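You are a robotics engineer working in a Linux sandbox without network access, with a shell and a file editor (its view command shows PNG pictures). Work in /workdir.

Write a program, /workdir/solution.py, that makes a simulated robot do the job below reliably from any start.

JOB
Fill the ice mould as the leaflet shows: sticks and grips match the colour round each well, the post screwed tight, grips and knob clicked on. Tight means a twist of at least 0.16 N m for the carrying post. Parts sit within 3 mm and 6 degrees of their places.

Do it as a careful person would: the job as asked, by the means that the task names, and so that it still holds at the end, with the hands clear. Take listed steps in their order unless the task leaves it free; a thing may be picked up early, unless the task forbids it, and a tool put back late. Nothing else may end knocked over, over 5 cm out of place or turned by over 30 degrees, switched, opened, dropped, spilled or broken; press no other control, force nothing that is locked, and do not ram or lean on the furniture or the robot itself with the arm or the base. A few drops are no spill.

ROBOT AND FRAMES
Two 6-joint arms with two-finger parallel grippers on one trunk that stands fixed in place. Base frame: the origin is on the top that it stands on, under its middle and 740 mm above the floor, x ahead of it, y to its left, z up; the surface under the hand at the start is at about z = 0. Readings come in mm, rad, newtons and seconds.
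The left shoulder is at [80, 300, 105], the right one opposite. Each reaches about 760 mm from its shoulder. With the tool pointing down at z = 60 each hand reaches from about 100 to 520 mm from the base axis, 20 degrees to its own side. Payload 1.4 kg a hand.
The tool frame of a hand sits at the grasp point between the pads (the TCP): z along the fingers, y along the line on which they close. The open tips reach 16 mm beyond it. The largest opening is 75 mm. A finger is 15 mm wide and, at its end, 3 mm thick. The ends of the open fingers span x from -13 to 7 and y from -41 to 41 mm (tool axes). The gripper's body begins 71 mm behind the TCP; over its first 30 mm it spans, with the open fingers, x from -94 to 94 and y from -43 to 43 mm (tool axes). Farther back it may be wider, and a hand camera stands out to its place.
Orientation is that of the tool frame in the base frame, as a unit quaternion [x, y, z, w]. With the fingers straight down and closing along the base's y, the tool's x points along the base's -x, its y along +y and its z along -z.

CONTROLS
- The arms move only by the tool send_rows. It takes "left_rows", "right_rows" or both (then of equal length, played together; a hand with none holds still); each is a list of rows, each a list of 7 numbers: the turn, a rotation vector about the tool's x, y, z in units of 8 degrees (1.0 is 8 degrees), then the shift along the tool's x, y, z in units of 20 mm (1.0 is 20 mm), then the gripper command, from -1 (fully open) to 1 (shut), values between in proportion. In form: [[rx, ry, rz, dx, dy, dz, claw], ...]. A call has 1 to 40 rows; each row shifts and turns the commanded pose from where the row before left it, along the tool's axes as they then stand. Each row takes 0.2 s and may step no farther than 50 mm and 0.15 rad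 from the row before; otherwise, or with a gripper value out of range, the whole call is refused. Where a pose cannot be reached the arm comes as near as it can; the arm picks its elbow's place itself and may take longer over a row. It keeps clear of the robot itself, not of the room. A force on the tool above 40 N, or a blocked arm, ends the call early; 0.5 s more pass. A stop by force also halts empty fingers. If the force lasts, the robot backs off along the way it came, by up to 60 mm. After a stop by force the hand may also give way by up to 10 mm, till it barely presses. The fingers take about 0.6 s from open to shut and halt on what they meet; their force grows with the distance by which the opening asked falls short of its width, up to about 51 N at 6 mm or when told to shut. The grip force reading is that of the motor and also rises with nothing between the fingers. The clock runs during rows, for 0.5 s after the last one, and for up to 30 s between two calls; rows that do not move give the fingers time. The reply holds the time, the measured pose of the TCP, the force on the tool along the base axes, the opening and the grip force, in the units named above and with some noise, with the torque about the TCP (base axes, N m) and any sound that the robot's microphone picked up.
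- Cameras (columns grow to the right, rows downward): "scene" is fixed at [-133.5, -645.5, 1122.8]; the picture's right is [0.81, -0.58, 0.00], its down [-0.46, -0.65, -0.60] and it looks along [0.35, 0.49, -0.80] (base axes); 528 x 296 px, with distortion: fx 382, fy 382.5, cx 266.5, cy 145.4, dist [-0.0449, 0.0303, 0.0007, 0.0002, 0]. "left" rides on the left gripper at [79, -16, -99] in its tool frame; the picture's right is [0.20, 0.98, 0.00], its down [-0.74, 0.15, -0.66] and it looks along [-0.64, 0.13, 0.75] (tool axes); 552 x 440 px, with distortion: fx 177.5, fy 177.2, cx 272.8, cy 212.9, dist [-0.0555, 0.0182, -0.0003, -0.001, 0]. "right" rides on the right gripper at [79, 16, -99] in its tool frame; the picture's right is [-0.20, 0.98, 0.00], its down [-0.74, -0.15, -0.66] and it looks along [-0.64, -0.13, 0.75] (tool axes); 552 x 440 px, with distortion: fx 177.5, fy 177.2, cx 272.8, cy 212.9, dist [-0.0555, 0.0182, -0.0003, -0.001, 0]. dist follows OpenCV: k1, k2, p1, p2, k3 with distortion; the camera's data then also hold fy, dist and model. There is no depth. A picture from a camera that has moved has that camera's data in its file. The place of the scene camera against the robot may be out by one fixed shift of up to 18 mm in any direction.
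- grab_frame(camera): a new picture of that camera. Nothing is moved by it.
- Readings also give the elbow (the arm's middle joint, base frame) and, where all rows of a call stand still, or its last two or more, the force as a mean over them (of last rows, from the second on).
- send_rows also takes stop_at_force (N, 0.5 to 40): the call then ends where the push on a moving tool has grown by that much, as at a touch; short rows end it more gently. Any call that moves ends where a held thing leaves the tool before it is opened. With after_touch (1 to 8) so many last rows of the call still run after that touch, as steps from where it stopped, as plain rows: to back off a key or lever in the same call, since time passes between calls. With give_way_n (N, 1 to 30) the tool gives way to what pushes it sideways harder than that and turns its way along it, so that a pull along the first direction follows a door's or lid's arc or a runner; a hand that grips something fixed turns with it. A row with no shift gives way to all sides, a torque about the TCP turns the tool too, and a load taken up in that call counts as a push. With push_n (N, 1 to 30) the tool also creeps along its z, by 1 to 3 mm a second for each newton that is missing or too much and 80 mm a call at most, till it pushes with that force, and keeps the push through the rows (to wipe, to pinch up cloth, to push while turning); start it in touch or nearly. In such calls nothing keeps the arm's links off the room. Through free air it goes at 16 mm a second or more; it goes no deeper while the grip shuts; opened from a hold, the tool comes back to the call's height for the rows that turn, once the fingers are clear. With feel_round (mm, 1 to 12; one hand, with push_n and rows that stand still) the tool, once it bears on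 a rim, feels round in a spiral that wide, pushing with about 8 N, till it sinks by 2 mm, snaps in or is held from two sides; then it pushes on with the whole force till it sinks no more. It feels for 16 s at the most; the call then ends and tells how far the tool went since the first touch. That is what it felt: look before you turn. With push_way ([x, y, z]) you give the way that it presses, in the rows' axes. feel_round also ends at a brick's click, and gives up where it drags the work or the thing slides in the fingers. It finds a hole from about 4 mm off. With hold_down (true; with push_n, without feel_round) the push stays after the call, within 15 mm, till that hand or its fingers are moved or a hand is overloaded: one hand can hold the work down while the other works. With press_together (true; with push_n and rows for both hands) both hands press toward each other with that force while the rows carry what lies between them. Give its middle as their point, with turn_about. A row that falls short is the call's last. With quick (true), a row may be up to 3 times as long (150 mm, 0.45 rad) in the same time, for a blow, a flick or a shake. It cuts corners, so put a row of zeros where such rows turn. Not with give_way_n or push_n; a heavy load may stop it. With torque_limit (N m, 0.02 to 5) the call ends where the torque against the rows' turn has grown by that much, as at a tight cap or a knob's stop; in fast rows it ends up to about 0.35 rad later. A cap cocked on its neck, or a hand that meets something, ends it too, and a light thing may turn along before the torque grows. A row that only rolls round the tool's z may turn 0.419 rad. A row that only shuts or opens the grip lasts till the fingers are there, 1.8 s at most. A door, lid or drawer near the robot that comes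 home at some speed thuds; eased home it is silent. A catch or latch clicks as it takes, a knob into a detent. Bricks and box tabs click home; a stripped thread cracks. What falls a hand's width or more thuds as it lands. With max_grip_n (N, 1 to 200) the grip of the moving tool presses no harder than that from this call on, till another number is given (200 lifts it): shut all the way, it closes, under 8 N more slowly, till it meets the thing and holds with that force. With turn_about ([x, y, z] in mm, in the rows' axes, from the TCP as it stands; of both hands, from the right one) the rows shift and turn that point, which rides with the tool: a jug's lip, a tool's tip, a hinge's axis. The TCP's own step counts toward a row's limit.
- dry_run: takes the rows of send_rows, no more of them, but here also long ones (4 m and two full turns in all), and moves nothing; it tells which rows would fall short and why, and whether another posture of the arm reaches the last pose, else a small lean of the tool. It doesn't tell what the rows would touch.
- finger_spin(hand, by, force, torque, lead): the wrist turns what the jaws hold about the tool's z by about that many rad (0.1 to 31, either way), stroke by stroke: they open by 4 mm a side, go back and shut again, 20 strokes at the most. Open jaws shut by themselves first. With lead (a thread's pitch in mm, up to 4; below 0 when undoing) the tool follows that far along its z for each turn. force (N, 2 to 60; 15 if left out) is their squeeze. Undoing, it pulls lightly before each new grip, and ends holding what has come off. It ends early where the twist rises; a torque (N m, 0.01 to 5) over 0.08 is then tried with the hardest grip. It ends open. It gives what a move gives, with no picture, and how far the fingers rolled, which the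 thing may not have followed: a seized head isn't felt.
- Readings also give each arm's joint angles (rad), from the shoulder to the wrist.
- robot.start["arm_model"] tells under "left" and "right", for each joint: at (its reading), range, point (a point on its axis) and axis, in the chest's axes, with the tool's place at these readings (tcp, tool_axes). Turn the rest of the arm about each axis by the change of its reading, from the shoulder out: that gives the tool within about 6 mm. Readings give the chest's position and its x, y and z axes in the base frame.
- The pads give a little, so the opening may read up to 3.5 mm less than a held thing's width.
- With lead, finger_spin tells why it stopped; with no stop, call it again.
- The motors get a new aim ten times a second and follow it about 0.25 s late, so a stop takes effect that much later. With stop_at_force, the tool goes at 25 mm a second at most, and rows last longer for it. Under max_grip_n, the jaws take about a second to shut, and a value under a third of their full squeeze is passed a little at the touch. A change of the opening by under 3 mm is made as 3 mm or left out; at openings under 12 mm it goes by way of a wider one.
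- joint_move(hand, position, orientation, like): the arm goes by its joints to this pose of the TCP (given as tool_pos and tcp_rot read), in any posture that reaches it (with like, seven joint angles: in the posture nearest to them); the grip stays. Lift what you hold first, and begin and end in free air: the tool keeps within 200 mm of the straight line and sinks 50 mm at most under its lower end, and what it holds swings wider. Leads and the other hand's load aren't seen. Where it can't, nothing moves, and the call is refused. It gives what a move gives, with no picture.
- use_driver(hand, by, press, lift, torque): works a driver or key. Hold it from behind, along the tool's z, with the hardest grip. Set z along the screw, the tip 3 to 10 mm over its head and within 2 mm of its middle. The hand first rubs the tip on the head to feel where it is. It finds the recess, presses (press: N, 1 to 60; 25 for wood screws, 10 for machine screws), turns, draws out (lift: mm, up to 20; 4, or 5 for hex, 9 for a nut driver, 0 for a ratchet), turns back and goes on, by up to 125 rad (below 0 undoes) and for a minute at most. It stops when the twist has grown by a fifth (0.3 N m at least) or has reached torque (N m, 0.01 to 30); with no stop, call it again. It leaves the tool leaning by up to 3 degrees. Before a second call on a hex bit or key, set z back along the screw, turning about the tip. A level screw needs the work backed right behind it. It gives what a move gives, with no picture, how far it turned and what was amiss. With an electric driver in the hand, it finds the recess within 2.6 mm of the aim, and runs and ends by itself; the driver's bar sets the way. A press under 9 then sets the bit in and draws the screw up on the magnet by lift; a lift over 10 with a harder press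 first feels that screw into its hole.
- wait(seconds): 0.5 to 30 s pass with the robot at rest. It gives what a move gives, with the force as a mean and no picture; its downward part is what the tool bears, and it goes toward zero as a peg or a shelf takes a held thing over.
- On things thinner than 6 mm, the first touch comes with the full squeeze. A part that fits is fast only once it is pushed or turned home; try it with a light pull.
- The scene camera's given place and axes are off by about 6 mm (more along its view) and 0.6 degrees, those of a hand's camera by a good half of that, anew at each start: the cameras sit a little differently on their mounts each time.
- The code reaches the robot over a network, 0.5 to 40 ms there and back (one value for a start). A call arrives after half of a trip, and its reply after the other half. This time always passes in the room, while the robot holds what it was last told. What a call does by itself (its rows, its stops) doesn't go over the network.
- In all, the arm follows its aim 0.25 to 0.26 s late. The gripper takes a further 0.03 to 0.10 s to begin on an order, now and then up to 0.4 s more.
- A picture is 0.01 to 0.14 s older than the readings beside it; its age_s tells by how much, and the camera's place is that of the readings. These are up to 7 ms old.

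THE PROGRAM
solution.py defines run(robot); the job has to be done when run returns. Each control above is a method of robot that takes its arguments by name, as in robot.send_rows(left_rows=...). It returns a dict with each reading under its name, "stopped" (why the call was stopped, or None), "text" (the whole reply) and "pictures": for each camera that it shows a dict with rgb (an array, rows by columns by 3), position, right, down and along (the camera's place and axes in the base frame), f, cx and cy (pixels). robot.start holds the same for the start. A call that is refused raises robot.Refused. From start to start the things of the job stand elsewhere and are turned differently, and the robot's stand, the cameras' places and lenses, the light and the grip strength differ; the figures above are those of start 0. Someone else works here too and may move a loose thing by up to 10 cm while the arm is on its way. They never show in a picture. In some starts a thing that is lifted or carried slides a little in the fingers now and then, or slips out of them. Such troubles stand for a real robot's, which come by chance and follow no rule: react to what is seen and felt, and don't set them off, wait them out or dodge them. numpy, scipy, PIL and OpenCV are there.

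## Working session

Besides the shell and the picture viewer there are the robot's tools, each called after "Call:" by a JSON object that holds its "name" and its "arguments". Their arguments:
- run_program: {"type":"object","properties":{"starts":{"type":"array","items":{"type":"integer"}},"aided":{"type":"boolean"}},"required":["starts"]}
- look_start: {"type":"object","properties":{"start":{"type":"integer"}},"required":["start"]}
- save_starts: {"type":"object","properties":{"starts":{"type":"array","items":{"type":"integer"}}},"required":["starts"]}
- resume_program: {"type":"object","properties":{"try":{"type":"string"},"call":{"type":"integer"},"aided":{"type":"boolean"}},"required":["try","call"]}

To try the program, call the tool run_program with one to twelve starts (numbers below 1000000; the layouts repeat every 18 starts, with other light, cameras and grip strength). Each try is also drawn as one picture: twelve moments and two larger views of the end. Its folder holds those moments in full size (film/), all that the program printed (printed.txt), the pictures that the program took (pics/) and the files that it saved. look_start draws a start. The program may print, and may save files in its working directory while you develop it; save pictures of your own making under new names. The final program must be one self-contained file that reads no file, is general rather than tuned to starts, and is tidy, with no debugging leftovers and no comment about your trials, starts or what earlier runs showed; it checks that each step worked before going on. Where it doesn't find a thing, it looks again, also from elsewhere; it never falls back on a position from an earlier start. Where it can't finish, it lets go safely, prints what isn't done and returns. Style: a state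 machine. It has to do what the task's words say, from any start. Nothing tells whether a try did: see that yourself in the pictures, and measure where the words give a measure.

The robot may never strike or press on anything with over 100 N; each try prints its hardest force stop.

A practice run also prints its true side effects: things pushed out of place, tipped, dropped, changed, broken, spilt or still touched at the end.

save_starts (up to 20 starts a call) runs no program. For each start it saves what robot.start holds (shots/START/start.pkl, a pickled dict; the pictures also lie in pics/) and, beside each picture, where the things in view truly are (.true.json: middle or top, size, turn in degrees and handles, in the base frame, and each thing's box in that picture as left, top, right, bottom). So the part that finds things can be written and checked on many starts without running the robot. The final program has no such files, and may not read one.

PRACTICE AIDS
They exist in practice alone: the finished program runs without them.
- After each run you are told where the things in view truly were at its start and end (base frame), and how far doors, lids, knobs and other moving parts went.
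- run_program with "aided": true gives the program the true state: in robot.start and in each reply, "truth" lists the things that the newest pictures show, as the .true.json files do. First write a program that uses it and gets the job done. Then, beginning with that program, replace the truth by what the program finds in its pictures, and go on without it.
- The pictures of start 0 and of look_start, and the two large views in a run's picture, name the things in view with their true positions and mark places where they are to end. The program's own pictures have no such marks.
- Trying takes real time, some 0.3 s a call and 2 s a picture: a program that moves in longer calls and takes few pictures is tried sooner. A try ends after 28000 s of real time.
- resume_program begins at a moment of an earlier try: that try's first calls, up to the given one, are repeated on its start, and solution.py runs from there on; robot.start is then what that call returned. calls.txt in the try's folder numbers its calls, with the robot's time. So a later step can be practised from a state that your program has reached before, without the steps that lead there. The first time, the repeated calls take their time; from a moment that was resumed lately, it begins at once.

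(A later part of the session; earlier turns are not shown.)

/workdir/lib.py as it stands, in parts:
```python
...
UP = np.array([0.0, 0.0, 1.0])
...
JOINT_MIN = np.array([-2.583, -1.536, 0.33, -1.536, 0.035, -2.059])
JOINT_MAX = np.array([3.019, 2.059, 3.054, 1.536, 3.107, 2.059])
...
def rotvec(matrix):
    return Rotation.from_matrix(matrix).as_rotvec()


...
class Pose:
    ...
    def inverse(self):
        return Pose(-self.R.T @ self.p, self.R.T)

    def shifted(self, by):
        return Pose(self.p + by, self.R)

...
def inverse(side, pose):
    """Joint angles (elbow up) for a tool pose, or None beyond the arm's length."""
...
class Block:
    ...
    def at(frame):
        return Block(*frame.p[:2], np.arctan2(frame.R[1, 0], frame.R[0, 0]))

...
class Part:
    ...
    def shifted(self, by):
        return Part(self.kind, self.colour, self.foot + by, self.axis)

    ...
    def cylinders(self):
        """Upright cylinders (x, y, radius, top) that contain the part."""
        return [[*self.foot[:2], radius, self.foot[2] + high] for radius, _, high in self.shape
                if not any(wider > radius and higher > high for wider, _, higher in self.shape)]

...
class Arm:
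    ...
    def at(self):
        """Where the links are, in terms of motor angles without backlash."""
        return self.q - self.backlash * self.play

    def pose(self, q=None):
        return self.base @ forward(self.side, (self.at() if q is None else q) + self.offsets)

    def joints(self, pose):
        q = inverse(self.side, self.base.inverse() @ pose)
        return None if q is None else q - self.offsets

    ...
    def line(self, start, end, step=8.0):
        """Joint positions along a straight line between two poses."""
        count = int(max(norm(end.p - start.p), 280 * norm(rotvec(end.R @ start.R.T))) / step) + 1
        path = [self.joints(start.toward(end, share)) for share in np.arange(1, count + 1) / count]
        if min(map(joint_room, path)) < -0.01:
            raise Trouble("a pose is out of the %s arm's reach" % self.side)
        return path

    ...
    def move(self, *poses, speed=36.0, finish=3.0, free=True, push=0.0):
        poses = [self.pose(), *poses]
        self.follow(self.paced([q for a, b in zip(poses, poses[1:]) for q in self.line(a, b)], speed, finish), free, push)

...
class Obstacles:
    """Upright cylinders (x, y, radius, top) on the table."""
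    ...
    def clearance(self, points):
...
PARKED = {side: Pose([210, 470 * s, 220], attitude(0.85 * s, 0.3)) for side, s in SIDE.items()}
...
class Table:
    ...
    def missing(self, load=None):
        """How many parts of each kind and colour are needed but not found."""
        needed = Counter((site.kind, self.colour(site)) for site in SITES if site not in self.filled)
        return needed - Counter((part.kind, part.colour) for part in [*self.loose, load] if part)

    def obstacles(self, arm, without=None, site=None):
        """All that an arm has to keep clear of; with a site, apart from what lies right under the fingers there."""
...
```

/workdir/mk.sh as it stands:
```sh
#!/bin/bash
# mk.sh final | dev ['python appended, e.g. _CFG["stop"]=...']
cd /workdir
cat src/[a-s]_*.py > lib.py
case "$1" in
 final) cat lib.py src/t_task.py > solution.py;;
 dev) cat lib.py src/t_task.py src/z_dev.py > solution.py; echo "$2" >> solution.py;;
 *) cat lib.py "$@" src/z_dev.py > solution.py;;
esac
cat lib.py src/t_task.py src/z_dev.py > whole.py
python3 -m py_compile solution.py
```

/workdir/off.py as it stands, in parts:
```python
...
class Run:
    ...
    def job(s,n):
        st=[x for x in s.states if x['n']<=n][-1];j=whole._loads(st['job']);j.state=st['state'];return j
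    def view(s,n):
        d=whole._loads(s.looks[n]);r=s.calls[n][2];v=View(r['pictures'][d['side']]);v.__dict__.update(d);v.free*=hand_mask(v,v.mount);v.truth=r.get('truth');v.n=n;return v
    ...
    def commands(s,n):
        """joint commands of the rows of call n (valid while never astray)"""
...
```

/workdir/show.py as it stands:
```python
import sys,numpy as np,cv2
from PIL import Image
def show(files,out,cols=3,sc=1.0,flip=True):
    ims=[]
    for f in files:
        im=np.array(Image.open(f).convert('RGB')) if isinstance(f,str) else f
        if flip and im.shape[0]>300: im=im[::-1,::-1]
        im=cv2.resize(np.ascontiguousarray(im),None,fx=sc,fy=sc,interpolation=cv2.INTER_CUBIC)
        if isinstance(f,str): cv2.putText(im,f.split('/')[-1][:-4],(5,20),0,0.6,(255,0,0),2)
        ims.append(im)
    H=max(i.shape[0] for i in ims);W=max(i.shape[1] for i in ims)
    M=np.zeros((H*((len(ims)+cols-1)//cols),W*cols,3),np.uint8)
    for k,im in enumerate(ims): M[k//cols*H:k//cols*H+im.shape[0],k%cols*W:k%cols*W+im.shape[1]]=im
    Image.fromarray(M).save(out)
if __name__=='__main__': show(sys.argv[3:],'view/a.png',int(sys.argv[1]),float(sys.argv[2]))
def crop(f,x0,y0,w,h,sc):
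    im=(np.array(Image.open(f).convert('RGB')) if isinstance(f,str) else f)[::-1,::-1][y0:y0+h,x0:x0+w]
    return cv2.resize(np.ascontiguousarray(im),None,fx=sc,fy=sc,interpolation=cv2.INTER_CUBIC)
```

```bash
cd /workdir && cat e14.py && cat off.py && cat src/b_vision.py
```

```text
_fl0=fit_load
def fit_load(view,tool,load,solids,settle):
    if load.kind!='grip': return _fl0(view,tool,load,solids,settle)
    part=load.moved(tool);y=tool.R[:,1];pad=tool(PAD);mid=part.foot+part.axis*part.height/2
    cols=[np.r_[np.cross(y,mid-pad),y]*0.05,np.r_[part.axis*1.0,0,0,0],np.r_[np.cross(y,part.axis)*0.3,0,0,0],np.r_[y*0.4,0,0,0]]
    f=Fit(view,part,np.array(cols).T,solids)
    if f.agreed>0.75 and f.shown>0.4 and (settle or norm(f.part.foot-part.foot)>1.0): return f.part.moved(tool.inverse())
    return _fl0(view,tool,load,solids,False)
def _next_sites(s):
    if not hasattr(s,'W'):
        o=np.argsort([-norm(s.block.well(k)-[60,-300,0]) for k in range(6)]);s.W=[int(o[0]),int(o[2]),int(o[5])];s.filled.append(POST)
    empty=[x for x in SITES if x not in s.filled and x.well in s.W]
    return [x for x in empty if x.kind==empty[0].kind]
Table.next_sites=_next_sites
_nm=next_move;_LEAN=[0]
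def next_move(t,a,l):
    if t.next_sites()[0].kind=='grip': _LEAN[0]+=1;l=(0.38,0.24,0.52)[(_LEAN[0]+int(t.block.centre[0]))%3]
    return _nm(t,a,l)
_ch=Job.choose
def _choose(s):
    s.tight=True
    return _ch(s)
Job.choose=_choose
_lo=Job.lower
def _tubes(s):
    c=s.frame(in_block(s.move.site,0));T=[t for t in s.robot.truth or [] if 'tube' in t['name'] and norm(np.array(t['centre'][:2])-c[:2])<30]
    b=[t for t in s.robot.truth or [] if 'block' in t['name']]
    return [(t['tilt'],t['centre'][2]) for t in T],[t['centre'][:2] for t in b]
def _lower(s):
    arm=s.arm
    if arm.load.kind!='grip': return _lo(s)
    rnd=np.random.default_rng(int(s.robot.t));arm.sounds=''
    def H(v): return rot_z(-s.heading)@s.frame.R@v
    for k in range(9):
        off=rnd.uniform(0,2.5)*level(rnd.uniform(0,6.3));s.attempts=0
        A=lambda h:s.aim(h).shifted(off)
        arm.move(A(36),speed=10,finish=5,free=False);s.sight();o0=H(s.load_offset())
        here=arm.pose();down=lambda h:here.shifted((h-o0[2])*UP)
        low=(25,22)[k%2]
        arm.move(down(low),speed=5,finish=4,free=False);F1=arm.force;s.sight();o1=H(s.load_offset());t1=_tubes(s)
        st='-';o2=o1;t0=s.robot.t;ax0=arm.load.axis
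        if o1[2]>27.3:
            st=('cone','twist','feel','rock','cone')[rnd.integers(5)];P=down(low);foot=P(arm.load.foot)+(29-low)*UP
            try:
                if st=='cone':
                    th=np.arange(1,13)*np.pi/3;amp=0.06*np.minimum(np.minimum(np.arange(1,13),np.arange(11,-1,-1))/2,1)
                    arm.follow([arm.line(p,p)[-1] for p in [P.turned(a*level(t),foot) for a,t in zip(amp,th)]],False)
                if st=='twist':
                    arm.follow([arm.line(p,p)[-1] for p in [P.turned(a*UP,foot) for a in (.07,.14,.07,0,-.07,-.14,-.07,0)]],False)
                if st=='rock':
                    arm.follow([arm.line(p,p)[-1] for p in [P.turned(a*level(s.heading+t),foot) for t in (0,np.pi/2) for a in (.03,.06,0,-.06,-.03,0)]],False)
                if st=='feel':
                    arm.astray=True
                    r=s.robot.send_rows(**{arm.side+'_rows':[[0.]*6+[1.]]*2},push_n=6,feel_round=4,push_way=(arm.pose().R.T@-UP).tolist());arm.read(r);arm.resync()
            except Trouble as e: print('   ',e);st+='X';arm.astray and arm.resync()
            s.sight();o2=H(s.load_offset())
        print('TRIAL lean %.0f r %.0f low %d o0'%(np.degrees(np.arccos(-arm.pose().R[2,2])),norm(arm.pose().p-arm.foot),low),o0,'o1',o1,'F',F1[2],t1[0],st,*(['o2',o2,_tubes(s),'dt %.0f piv %.1f'%(s.robot.t-t0,np.degrees(np.cross(ax0,arm.load.axis)[1]))] if st!='-' else []),arm.sounds)
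        if 'snap' in arm.sounds: return State.RELEASE
        if k==8 and o2[2]<27.3: return State.CLICK
        arm.rise(55-o2[2]);s.sight();t=_tubes(s)
        if t[0] and t[0][0][1]>40: print('TUBE LIFTED',t,arm.sounds);return None
        for c in range(2): arm.arrive(s.aim(49),arm.load.foot);s.sight()
    return _lo(s)
Job.lower=_lower
_CFG["stop"]=lambda j,s:j.robot.t>800 or j.troubles>4
from whole import *
import whole
import pickle,glob,sys,time
from show import show
np.set_printoptions(precision=2,suppress=True,linewidth=200)
class Run:
    def __init__(s,name):
        s.dir=sorted(glob.glob('/workdir/runs/%s/'%name))[0];f=open(s.dir+'rec.pkl','rb');s.calls={};s.looks={};s.states=[];n=None;pend=[]
        while True:
            try: x=pickle.load(f)
            except Exception: break
            if x[0]=='start': s.start=x[2]
            elif x[0]=='note':
                if n is None: n=x[2]['n']
                if x[1]=='look': s.looks[x[2]['n']]=x[2]['data']
                if x[1]=='state': s.states.append(x[2])
            else: n=(n or 0)+1;s.calls[n]=x
    def job(s,n):
        st=[x for x in s.states if x['n']<=n][-1];j=whole._loads(st['job']);j.state=st['state'];return j
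    def view(s,n):
        d=whole._loads(s.looks[n]);r=s.calls[n][2];v=View(r['pictures'][d['side']]);v.__dict__.update(d);v.free*=hand_mask(v,v.mount);v.truth=r.get('truth');v.n=n;return v
    def q(s,n,side): return np.delete(np.array(s.calls[n][2][side+'_joint angles']),2)
    def commands(s,n):
        """joint commands of the rows of call n (valid while never astray)"""
        out=None;cmd={h:forward(h,np.delete(np.array(s.start[h+'_joint angles']),2)) for h in SIDE}
        st=[x for x in s.states if x['n']<n][-1];j=whole._loads(st['job']);cmd={h:a.command for h,a in j.arms.items()}
        for k in range(st['n']+1,n+1):
            name,kw,r=s.calls[k]
            if name=="joint_move": cmd[kw["hand"]]=Pose(kw["position"],Rotation.from_quat(kw["orientation"]).as_matrix())
            if name=='send_rows':
                h='left' if 'left_rows' in kw else 'right';out=[]
                for row in kw[h+'_rows']:
                    cmd[h]=cmd[h]@Pose(np.array(row[3:6])*20,rot(np.radians(8)*np.array(row[:3])));out.append(inverse(h,cmd[h]))
        return h,np.array(out)
def draw(v,curves,sc=2,pose=None,box=None,col=(255,0,0)):
    im=cv2.resize(np.clip(v.rgb,0,255).astype(np.uint8),None,fx=sc,fy=sc,interpolation=cv2.INTER_CUBIC)
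    for k,X in enumerate(curves):
        if len(X)==0: continue
        uv=v.pixels(X,pose) if X.shape[-1]==3 else X
        for u in uv:
            if abs(u).max()<2000: cv2.circle(im,tuple(np.round(((u+.5)*sc-.5)*8).astype(int)),7,[(255,0,0),(0,255,255),(255,255,0),(0,0,255)][k%4] if col is None else col,-1,cv2.LINE_AA,3)
    if box is not None:
        x,y,w,h=[int(b*sc) for b in box];im=np.pad(im,((h,h),(w,w),(0,0)))[y+h-h//2:y+2*h-h//2,x+w-w//2:x+2*w-w//2]
    return im[::-1,::-1].copy()
def rings(b): return np.repeat(b.well(np.arange(6)),40,0)+RING_RADIUS*np.tile(level(np.arange(40)*np.pi/20),(6,1))
def out(ims,cols=3): show(ims,'/workdir/view/a.png',cols,flip=False)
class Done(BaseException): pass
class Replay:
    class Refused(Exception): pass
    def __init__(s,R,n=0,stop=10**9): s.R,s.start,s.n,s.stop=R,R.start,n,stop
    def __getattr__(s,name):
        def call(**kw):
            s.n+=1
            if s.n>s.stop or s.n not in s.R.calls: raise Done
            c=s.R.calls[s.n];assert c[0]==name,(s.n,c[0],name);return c[2]
        return call
def replay(R,n0=0,stop=10**9):
    rb=Replay(R,n0,stop)
    if n0: st=[x for x in R.states if x['n']==n0][0];j=whole._loads(st['job'],rb);s=State[st['state']]
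    else: j=Job(rb);s=State.START
    try: j.run(s)
    except Done: pass
    return j

# ---------------------------------------------------------------- pictures

BLOCK_RADIUS, BLOCK_TOP, WELL_CIRCLE, RING_RADIUS, TRAY_TOP = 100.0, 30.0, 63.7, 25.1, 4.0


class View:
    """A picture, its lens, and the best known pose of its camera."""

    def __init__(self, picture):
        rgb = picture["rgb"].astype(np.float32)
        cast = rgb[385:435, 235:285].mean((0, 1)) * [0.975, 1.0, 1.01]   # the gripper's grey body
        self.rgb = (rgb * cast.mean() / cast).astype(np.float32)
        self.focal = np.array([picture["f"], picture.get("fy", picture["f"])])
        self.centre = np.array([picture["cx"], picture["cy"]])
        self.dist = np.array(picture.get("dist", np.zeros(5)), float)
        u, _, v = np.linalg.svd(np.array([picture["right"], picture["down"], picture["along"]], float).T)
        self.pose = Pose(picture["position"], u @ v)
        self.free = np.ones(self.rgb.shape[:2], np.float32)
        self.free[:4] = self.free[-4:] = self.free[:, :4] = self.free[:, -4:] = 0

    def pixels(self, points, pose=None):
        pose = pose or self.pose
        local = (np.asarray(points, float) - pose.p) @ pose.R
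        depth = np.maximum(local[..., 2], 1e-3)
        x, y = np.clip(local[..., 0] / depth, -9, 9), np.clip(local[..., 1] / depth, -9, 9)
        k1, k2, p1, p2, k3 = self.dist
        r2 = np.minimum(x * x + y * y, 5.0)
        gain = 1 + r2 * (k1 + r2 * (k2 + r2 * k3))
        return np.stack([x * gain + 2 * p1 * x * y + p2 * (r2 + 2 * x * x),
                         y * gain + p1 * (r2 + 2 * y * y) + 2 * p2 * x * y], -1) * self.focal + self.centre

    def sample(self, image, pixels):
        flat = pixels.reshape(-1, 2).astype(np.float32)
        count = len(flat)
        flat = np.vstack([flat, np.zeros((1024 - count % 1024, 2), np.float32)]).reshape(-1, 1024, 2)
        values = cv2.remap(image, flat, None, cv2.INTER_LINEAR, borderMode=cv2.BORDER_REPLICATE)
        return values.reshape(-1, *image.shape[2:])[:count].reshape(pixels.shape[:-1] + image.shape[2:])

    def sees(self, pixels):
        return self.sample(self.free, pixels) > 0.99

    def shows(self, points, pixels, solids, margin):
        """Which points are neither behind the hand nor behind one of the solids."""
        shown = self.sees(pixels)
        for solid in solids:
            shown &= ~solid.blocks(self.pose.p, points, margin)
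        return shown

    def across(self, points, tangents, outward, pose=None):
        """Pixels of points on a curve, and the curve's outward normals in the picture."""
        at = self.pixels(points, pose)
        along = self.pixels(points + 0.1 * tangents, pose) - at
        normals = unit(np.stack([along[..., 1], -along[..., 0]], -1))
        sign = ((self.pixels(points + 0.1 * outward, pose) - at) * normals).sum(-1)
        return at, normals * np.where(sign < 0, -1.0, 1.0)[..., None]

    def profiles(self, image, at, normals, reach):
        """Offsets along the normals, and the image's step (inside less outside) at each of them."""
        offsets = np.arange(-reach - 1, reach + 1.01, 0.25)
        values = self.sample(image, at[:, None] + offsets[:, None] * normals[:, None])
        return offsets[4:-4], values[:, :-8] - values[:, 8:]

    def saturation(self):
        return 1 - (self.rgb.min(2) + 12) / (self.rgb.max(2) + 12)


def peaks(offsets, strength, preference=1.0):
    """Place (finer than a pixel) and height of the best peak in each row."""
    best = (strength * preference).argmax(1)
    rows = np.arange(len(best))
    for _ in range(4):
        near = np.clip(best[:, None] + [0, -1, 1], 0, len(offsets) - 1)
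        best = near[rows, strength[rows[:, None], near].argmax(1)]
    height = strength[rows, best]
    window = np.pad(strength, ((0, 0), (5, 5)))[rows[:, None], best[:, None] + np.arange(11)]
    weight = np.maximum(window - 0.6 * height[:, None], 0)
    place = offsets[best] + 0.25 * (weight @ np.arange(-5, 6)) / (weight.sum(1) + 1e-9)
    return place, np.where((best > 0) & (best < len(offsets) - 1), height, 0.0)


def robust_step(slopes, errors, weights, prior_root, prior_errors, scale):
    """One outlier-proof least-squares step with a Gaussian prior; also gives the information matrix."""
    step = np.zeros(slopes.shape[1])
    for _ in range(6):
        w = weights / (1 + ((errors - slopes @ step) / scale) ** 2) ** 2
        information = slopes.T @ (slopes * w[:, None]) + prior_root.T @ prior_root
        step = np.linalg.solve(information, slopes.T @ (w * errors) + prior_root.T @ prior_root @ prior_errors)
    return step, information


class Block:
    def __init__(self, x, y, turn):
        self.centre, self.turn = np.array([x, y, BLOCK_TOP]), turn

    @staticmethod
    def at(frame):
        return Block(*frame.p[:2], np.arctan2(frame.R[1, 0], frame.R[0, 0]))

    def well(self, k):
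        return self.centre + WELL_CIRCLE * level(self.turn + np.asarray(k) * np.pi / 3)

    def frame(self):
        return Pose(self.centre, rot_z(self.turn))


def search_block(view, pose):
    """How well six coloured rings stand out at their best place in the picture, and that place."""
    cell, origin = 2.0, np.array([60.0, -380.0])
    x, y = np.meshgrid(origin[0] + cell * np.arange(260), origin[1] + cell * np.arange(360), indexing="ij")
    at = view.pixels(np.stack([x, y, np.full_like(x, BLOCK_TOP)], -1), pose)
    seen = view.sees(at)
    coloured = np.clip((view.sample(view.saturation(), at) - 0.22) / 0.13, 0, 1)
    radius = cell * np.hypot(*np.mgrid[-18:19, -18:19])

    def share(image, inner, outer):
        kernel = ((radius > inner) & (radius < outer)).astype(np.float32)
        return cv2.filter2D(image.astype(np.float32), -1, kernel / kernel.sum())

    ring = share(coloured * seen, 18.5, 25) - share(np.where(seen, coloured, 1), 27, 34)
    ring = cv2.blur(cv2.dilate(np.maximum(ring, 0), np.ones((3, 3))), (3, 3))
    padded, best = np.pad(ring, 40), (-1.0, None)
    for turn in np.radians(np.arange(0, 60, 2.0)):
        shifts = np.round(Block(0, 0, turn).well(np.arange(6))[:, :2] / cell).astype(int) + 40
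        score = sum(padded[i:i + 260, j:j + 360] for i, j in shifts) / 6
        if score.max() > best[0]:
            best = (score.max(), Block(*(origin + cell * np.array(np.unravel_index(score.argmax(), score.shape))), turn))
    return best


def fit_rings(view, block, solids=(), shift=6.0, tilt=0.02, reaches=(7, 4, 2.5, 2)):
    """The block's frame as the picture shows it, from the rings' outer edges; None if they don't fit."""
    outward = np.tile(level(np.arange(60) * np.pi / 30), (6, 1))
    points = np.repeat(block.well(np.arange(6)), 60, 0) + RING_RADIUS * outward
    tangents = np.cross(UP, outward)
    chroma = view.rgb.max(2) - view.rgb.min(2)
    prior = np.diag([1 / shift, 1 / shift, 1 / shift, 1 / tilt, 1 / tilt, 1 / max(tilt, shift / 150), 1 / 0.15])
    total, pose = np.zeros(7), view.pose
    for reach in reaches:
        at, normals = view.across(points, tangents, outward, pose)
        open_ = view.shows(points, at, solids, 2.0)
        if open_.sum() < 30:
            return None
        at, normals, used = at[open_], normals[open_], points[open_]
        errors, height = peaks(*view.profiles(chroma, at, normals, reach))
        errors -= total[6]
        found = height > 10
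        moves = [pose.shifted(0.01 * e) for e in np.eye(3)] + [pose.turned(1e-4 * e, block.centre) for e in np.eye(3)]
        slopes = np.stack([((view.pixels(used, moved) - at) * normals).sum(1) / size
                           for moved, size in zip(moves, [0.01] * 3 + [1e-4] * 3)] + [np.ones(len(at))], 1)
        step, _ = robust_step(slopes, errors, found / 0.3 ** 2, prior, -total, max(reach / 2.5, 0.7))
        total += step
        pose = view.pose.turned(total[3:6], block.centre).shifted(total[:3])
    agree = found & (abs(errors - slopes @ step) < 0.6)
    if agree.sum() < 30 or agree.mean() < 0.55:
        return None
    return view.pose @ pose.inverse() @ block.frame()


def find_block(view, solids, turn):
    """The block's frame, wherever it is in the picture and though the camera's tilt is badly known; or None.

    Of the six like frames it is that nearest to the given turn; the solids stand in it."""
    across, given = np.cross(UP, unit(view.pose.R[:, 2] * [1, 1, 0])), view.pose
    poses = [given.turned(tilt * across, given.p).shifted(-160 * tilt * UP) for tilt in (0, 0.05, -0.05, 0.1, -0.1)]
    (_, block), view.pose = max(((search_block(view, pose), pose) for pose in poses), key=lambda found: found[0][0])
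    block.turn = turn + wrap(block.turn - turn, np.pi / 3)
    frame = fit_rings(view, block, [part.moved(block.frame()) for part in solids], 15, 0.06, (10, 7, 4, 2.5, 2, 2))
    frame, view.pose = frame and given @ view.pose.inverse() @ frame, given
    return frame
```

```bash
cd /workdir && ./mk.sh dev '' && grep -n "no clear way" -B8 -A3 runs/021_start2*/log.txt | head -60; cat ed.py; cat k1.py | head -40
```

```text
210-      #245 follow* err [ 0.04 -0.21 -0.44] rot 5 F [  6.2 -10.8   2.7] T [0.11 0.1  0.07] gap 20.0
211-#245 t=279 RELEASE 
212-      #246 jaws (36,) gap 36.0 moved [-0.09 -0.16  0.  ] F [ 5.  -6.8  1. ] T [0.08 0.04 0.08]
213-      #247 follow* err [ 0.72  0.14 -0.77] rot 3 F [-9.1 11.7 -7. ] T [-0.07 -0.04  0.1 ] gap 36.0
214-#247 t=282 CHECK 
215-      #248 sight dblock [-0.72 -0.46 -0.2 ] tilt [1. 1.] 
216-      fit[check] purple stick shown 1.00 agreed 0.77 moved [-0.13  1.09  0.1 ]
217-      TRUE beetroot stick [ 0.18  1.4  -0.71] z 14.0 tilt 0
218:CHOOSE: no clear way for the left arm
219-#251 t=283 RECOVER 
220-      #252 follow* err [ 0.02 -0.81  0.72] rot 2 F [-6.1 10.3 -6.9] T [-0.14 -0.04  0.  ] gap 36.0
221:CHOOSE: no clear way for the left arm
222-#300 t=288 RECOVER 
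223:CHOOSE: no clear way for the left arm
224-#321 t=292 RECOVER 
225:CHOOSE: no clear way for the left arm
226-#324 t=296 RECOVER 
def sub(f,a,b,n=1):
    import glob
    f=glob.glob('/workdir/src/%s_*.py'%f)[0]
    s=open(f).read();assert s.count(a)>=1,(f,a);open(f,'w').write(s.replace(a,b,n))
def between(f,a,b,new):
    import glob
    f=glob.glob('/workdir/src/%s_*.py'%f)[0]
    s=open(f).read();i=s.index(a);j=s.index(b,i+1) if b else len(s);open(f,'w').write(s[:i]+new+s[j:])
from off import *
name=sys.argv[1];R=Run(name)
for n in range(int(sys.argv[2]),int(sys.argv[3])+1):
    c=R.calls[n]
    if c[0]!='send_rows': print(n,c[0]);continue
    h,C=R.commands(n);q=R.q(n,h);T=[t for t in c[2].get('truth') or [] if len(sys.argv)>4 and sys.argv[4] in t['name']]
    print(n,h,len(C),'cmd-q',np.round((C[-1]-q)*1000),'q',q.round(2),'step',np.round(1000*(C[-1]-C[0])),'F',c[2][h+'_contact_force'],'T',c[2][h+'_torque'],[(t['centre'],t['tilt'],t['yaw']) for t in T])
```

```bash
cd /workdir && cat > r1.py <<'E'
from off import *
R=Run('021_start2');j=j0=None
for st in R.states:
    if st['n'] in(248,251,252,300) : print(st['n'],st['state'])
j=R.job(248);arm=j.arm;ob=j.table.obstacles(arm)
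goal=arm.line(PARKED['left'],PARKED['left'])[-1];print(arm.at(),goal,arm.pose().p)
shape=arm.shape()
for t in np.linspace(0,1,21):
    q=arm.at()+t*(goal-arm.at());P=arm.pose(q);pts=P(shape)
    cs=[Obstacles([c]).clearance(pts) for c in ob.cylinders];k=int(np.argmin(cs))
    print('%.2f'%t,P.p,'%.1f'%cs[k],ob.cylinders[k])
print(j.table.missing(),[ (str(p),p.foot) for p in j.table.loose])
E
OMP_NUM_THREADS=1 python3 r1.py
```

```text
248 CHOOSE
251 RECOVER
252 CHOOSE
300 RECOVER
300 CHOOSE
[ 1.01  0.7   0.81  1.27  1.52 -0.01] [-0.84 -0.19  1.61  1.4   1.55  0.02] [ 304.06 -100.98  133.54]
0.00 [ 304.06 -100.98  133.54] 30.0 [ 60. 300.  60. 115.]
0.05 [333.8  -68.62 143.13] 21.5 [100426.33    248.81 100000.      600.  ]
0.10 [359.49 -33.96 152.25] -6.3 [100426.33    248.81 100000.      600.  ]
0.15 [380.97   2.49 160.88] -29.3 [100426.33    248.81 100000.      600.  ]
0.20 [398.12  40.22 168.99] -47.4 [100426.33    248.81 100000.      600.  ]
0.25 [410.9   78.72 176.57] -60.4 [100426.33    248.81 100000.      600.  ]
0.30 [419.34 117.47 183.6 ] -68.3 [100426.33    248.81 100000.      600.  ]
0.35 [423.52 155.98 190.06] -71.4 [100426.33    248.81 100000.      600.  ]
0.40 [423.57 193.77 195.94] -69.6 [100426.33    248.81 100000.      600.  ]
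0.45 [419.7  230.39 201.23] -63.3 [100426.33    248.81 100000.      600.  ]
0.50 [412.13 265.44 205.93] -52.7 [100426.33    248.81 100000.      600.  ]
0.55 [401.16 298.52 210.03] -38.4 [100426.33    248.81 100000.      600.  ]
0.60 [387.1  329.32 213.52] -28.3 [100426.33    248.81 100000.      600.  ]
0.65 [370.32 357.54 216.4 ] -14.8 [100426.33    248.81 100000.      600.  ]
0.70 [351.2  382.95 218.69] 1.7 [100426.33    248.81 100000.      600.  ]
0.75 [330.13 405.37 220.37] 20.8 [100426.33    248.81 100000.      600.  ]
0.80 [307.53 424.67 221.45] 30.0 [ 60. 300.  60. 115.]
0.85 [283.81 440.78 221.95] 30.0 [ 60. 300.  60. 115.]
0.90 [259.39 453.68 221.87] 30.0 [ 60. 300.  60. 115.]
0.95 [234.65 463.39 221.21] 30.0 [ 60. 300.  60. 115.]
1.00 [210. 470. 220.] 30.0 [ 60. 300.  60. 115.]
Counter() [('orange stick', array([350.56,  40.49,   4.09])), ('green stick', array([291.28,  39.81,   4.67])), ('green stick', array([349.43, 188.81,   4.88])), ('tube', array([218.5 ,  35.69,   1.32])), ('tube', array([157.81,  35.19,   2.53])), ('tube', array([217.04, 112.2 ,   3.89])), ('orange grip', array([ 227.15, -354.26,    4.17])), ('orange grip', array([ 164.17, -505.2 ,    4.27])), ('purple grip', array([ 166.97, -354.11,    3.86])), ('purple grip', array([ 224.56, -507.37,    3.66])), ('green grip', array([ 225.79, -430.68,    4.2 ])), ('green grip', array([ 165.49, -429.78,    3.74])), ('post', array([ 346.88, -381.43,    4.  ])), ('knob', array([ 346.33, -477.67,    4.22]))]
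```

```bash
cd /workdir && awk '/^#22[0-9] /,/^#24[0-9] /' runs/020_start20*/log.txt | cut -c1-220 | head -50; echo; grep -h "press" runs/02[01]_*/log.txt | awk '{print $3, ($NF ~ /snap|click/ || $0 ~ /snap/) ? "snap":"-"}' | sort | uniq -c; grep -h -A1 -B3 "blocked" runs/02[01]_*/log.txt | cut -c1-250 | head -60
```

```text
#223 t=329 PICK left tube at [154.75 186.43   6.33] -> Site(kind='tube', well=4) merit 14 lean 34
      fit[pick] tube shown 1.00 agreed 0.96 moved [-1.39  2.3  -0.64]
      #227 follow err [ 4.56 -5.98  2.53] rot 38 F [2.9 0.6 6.2] T [ 0.13 -0.06 -0.06] gap 48.1
      fit[pick] tube shown 0.80 agreed 0.14 moved [-0.9   0.27 -1.37]
      #229 follow err [ 1.57 -5.85  1.56] rot 29 F [ 1.  -1.   6.8] T [ 0.08 -0.04 -0.06] gap 48.1
      fit[pick] tube shown 0.81 agreed 0.11 moved [-0.69  1.68 -0.67]
      fit[pick] tube shown 1.00 agreed 0.24 moved [ 0.23 -1.07  1.25]
      #233 jaws (0,) gap 10.4 moved [-0.95  5.99 -0.56] F [ 0.4  2.2 11.7] T [ 0.02  0.14 -0.03]
PICK: the fingers missed the tube
#233 t=346 RECOVER 
      #234 jaws (26.4,) gap 26.3 moved [-2.53  4.81  0.61] F [-0.1  1.5 12. ] T [-0.03  0.17 -0.09]
      #235 follow* err [ 0.38 -0.23 -0.21] rot 5 F [-1.4 -1.1 -5.1] T [-0.2   0.01  0.07] gap 26.5
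#235 t=348 SURVEY 
      fit[review] purple stick shown 0.74 agreed 0.47 moved [ 4.88 -0.06  0.3 ]
      fit[review] purple stick shown 0.69 agreed 0.23 moved [-2.96 -8.24  0.3 ]
SURVEY: not found: tube
#250 t=376 RECOVER 
      #251 follow* err [ 1.32 -0.58  0.51] rot 8 F [-6.7  4.8 -8.2] T [-0.09 -0.07 -0.02] gap 26.5
#251 t=380 SURVEY 
SURVEY: not found: tube
#266 t=406 RECOVER 
      #267 follow* err [-0.34 -0.22 -0.87] rot 1 F [-5.3  1.2 -6.1] T [-0.07 -0.13  0.  ] gap 26.5
#267 t=409 SURVEY 
SURVEY: not found: tube
#284 t=441 RECOVER 
      #285 follow* err [0.37 0.3  2.45] rot 9 F [-4.  -7.9 -7.9] T [ 0.1  -0.07  0.  ] gap 47.6
#285 t=444 SURVEY 
SURVEY: not found: tube
#302 t=478 RECOVER 
      #303 follow* err [-0.02 -0.69  0.27] rot 2 F [-5.5  8.1 -9. ] T [-0.15 -0.06  0.  ] gap 26.5
#303 t=481 SURVEY 
SURVEY: not found: tube
#318 t=504 RECOVER 
      #319 follow* err [-0.45 -0.35  0.71] rot 4 F [-7.5  6.4 -6.9] T [-0.11 -0.08 -0.01] gap 26.5
#319 t=508 SURVEY 
SURVEY: not found: tube
#336 t=541 RECOVER 

     79 0 snap
      2 20.0 -
     78 20.0 snap
      1 27.0 -
      1 27.0 snap
#332 t=375 CLICK 
      #333 press 20.0 [-5.22 -1.2  -9.08] F [-1.1  0.8 20.6] T [ 0.12 -0.13 -0.01] 
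      #334 press 27.0 [ -6.94  -0.92 -15.4 ] F [ 1.1  1.4 27. ] T [ 0.27 -0.32  0.06] 
   #335 send_rows: stopped in row 3 (right hand): the arm was blocked; the commanded pose is now the measured one ['heard: snap', 'stops so far: 1', 'stopped in row 3 (right hand): the arm was blocked; the commanded pose is now the measured one']
CLICK: the right arm was held up: stopped in row 3 (right hand): the arm was blocked; the commanded pose is now the measured one
#335 t=379 RECOVER 
--
      #428 sight dblock [ 0.25 -0.48  1.  ] tilt [1. 3.] offset [ 0.66 -1.07 24.84] true-seen [ -94.76 -223.73  -51.88] tilt 0
TRIAL lean 42 r 477 low 25 o0 [ 0.13 -1.83 35.63] o1 [ 0.41 -1.18 24.84] F 3.4 [(1, 35.0)] - 
#428 t=467 CLICK 
   #429 send_rows: stopped in row 6 (right hand): the arm was blocked; the commanded pose is now the measured one ['heard: snap', 'stops so far: 1', 'stopped in row 6 (right hand): the arm was blocked; the commanded pose is now the measured one']
CLICK: the right arm was held up: stopped in row 6 (right hand): the arm was blocked; the commanded pose is now the measured one
#429 t=469 RECOVER 
--
      #313 sight dblock [ 1.6  -1.31  0.4 ] tilt [2. 4.] offset [26.05  7.26 24.97] true-seen [-139.71 -330.96  -51.1 ] tilt 0
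TRIAL lean 43 r 519 low 25 o0 [ 0.75 -1.72 37.43] o1 [ 9.62 -1.69 33.85] F 5.4 [(0, 35.0)] feel o2 [27.09 -1.5  24.88] ([(1, 35.0)], [[374.0, 10.0]]) dt 18 piv 0.0 
#313 t=372 CLICK 
   #314 send_rows: stopped in row 6 (right hand): the arm was blocked; the commanded pose is now the measured one ['stops so far: 1', 'stopped in row 6 (right hand): the arm was blocked; the commanded pose is now the measured one']
CLICK: the right arm was held up: stopped in row 6 (right hand): the arm was blocked; the commanded pose is now the measured one
#314 t=375 RECOVER 
```

```bash
cd /workdir && cat p1.py
```

```text
from off import *
import re
def pivot_fit(v,solids,sp=0.06,ss=1.0,sa=0.3,start=0.0):
    tool=v.tool;part=v.load.moved(tool);y=tool.R[:,1];pad=tool(PAD)
    if start: part=part.moved(Pose(np.zeros(3),np.eye(3)).turned(start*y,pad))
    mid=part.foot+part.axis*part.height/2
    cols=[np.r_[np.cross(y,mid-pad),y]*sp,np.r_[part.axis*ss,0,0,0],np.r_[np.cross(y,part.axis)*sa,0,0,0],np.r_[y*0.4,0,0,0]]
    f=Fit(v,part,np.array(cols).T,solids);L=f.part.moved(tool.inverse());l=v.load
    d=L.foot-l.foot
    return f,np.degrees(np.cross(l.axis,L.axis)[1]),d@l.axis,d@np.cross([0,1,0],l.axis),d[1]
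if __name__=='__main__':
  for name in sys.argv[2:]:
    R=Run(name)
    for n in R.looks:
        d=whole._loads(R.looks[n])
        if not d['load'] or d['load'].kind!=sys.argv[1]: continue
        v=R.view(n);j=R.job(n-1);f,a,al,ac,y=pivot_fit(v,j.table.solids())
        print(name[-2:],n,j.state,d['load'],'agreed %.2f shown %.2f pivot %.1f along %.1f across %.1f y %.1f'%(f.agreed,f.shown,a,al,ac,y))
```

```bash
cd /workdir && export OMP_NUM_THREADS=1; python3 k1.py 020_start20 224 233 | cut -c1-260; python3 - <<'E'
from off import *
R=Run('020_start20');j=R.job(223);a=j.arm;g=j.move.grasp
print(a.joints(g),a.joints(g.shifted(40*UP)),a.joints(g.shifted(18*UP)),JOINT_MIN,JOINT_MAX)
for n in (226,228,230,232): 
    if n in R.looks: v=R.view(n);print(n,v.tool.p-g.p,rotvec(v.tool.R@g.R.T)*1000, 'tool frame',g.inverse()(v.tool.p))
h,C=R.commands(227);print(C)
E
```

```text
224 joint_move
225 left 22 cmd-q [ 11. -12.  19.  18.  18.  15.] q [ 1.25 -0.46  2.33  1.36  2.1   1.81] step [2052. -226.  688.   18.  528. 1756.] F [3.9, -2.7, 3.0] T [-0.09, 0.11, -0.11] []
226 grab_frame
227 left 6 cmd-q [  7.  10.  26.  -2. -19.   2.] q [ 1.27 -0.44  2.48  1.17  2.11  1.83] step [   9.   21.  109. -127.   -1.    8.] F [2.9, 0.6, 6.2] T [0.13, -0.06, -0.06] []
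228 grab_frame
229 left 6 cmd-q [  4.  11.  28.   1. -20.   2.] q [ 1.28 -0.44  2.48  1.17  2.09  1.84] step [ 10.  34.  82. -67. -10.  32.] F [1.0, -1.0, 6.8] T [0.08, -0.04, -0.06] []
230 grab_frame
231 left 6 cmd-q [  5.  12.  34. -26. -17.   5.] q [ 1.28 -0.45  2.48  1.2   2.09  1.84] step [ 21.  30.  85. -64.  -1.  29.] F [0.5, -0.8, 10.9] T [0.01, 0.05, -0.05] []
232 grab_frame
233 left 1 cmd-q [  3.  12.  27. -43. -23.   9.] q [ 1.28 -0.45  2.49  1.22  2.09  1.83] step [0. 0. 0. 0. 0. 0.] F [0.4, 2.2, 11.7] T [0.02, 0.14, -0.03] []
[ 1.26 -0.43  2.47  1.18  2.09  1.81] [ 1.25 -0.46  2.33  1.35  2.09  1.8 ] [ 1.26 -0.45  2.41  1.26  2.09  1.81] [-2.58 -1.54  0.33 -1.54  0.04 -2.06] [3.02 2.06 3.05 1.54 3.11 2.06]
226 [ 0.1   0.83 40.43] [2.45 0.93 4.25] tool frame [-22.9    0.68 -33.33]
228 [ 3.17 -3.68  1.89] [-24.54 -28.31   5.53] tool frame [-1.88 -4.75 -1.01]
230 [-0.72 -3.28 -0.45] [-25.95 -11.77   6.09] tool frame [ 2.09 -2.52 -0.86]
232 [-3.77  4.52  0.13] [-0.1   0.3   5.81] tool frame [ 0.86  5.78 -0.73]
[[ 1.27 -0.45  2.39  1.29  2.1   1.83]
 [ 1.28 -0.44  2.45  1.23  2.1   1.83]
 [ 1.28 -0.44  2.48  1.2   2.1   1.83]
 [ 1.28 -0.43  2.49  1.18  2.09  1.84]
 [ 1.28 -0.43  2.5   1.17  2.09  1.84]
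 [ 1.28 -0.43  2.5   1.17  2.09  1.84]]
```

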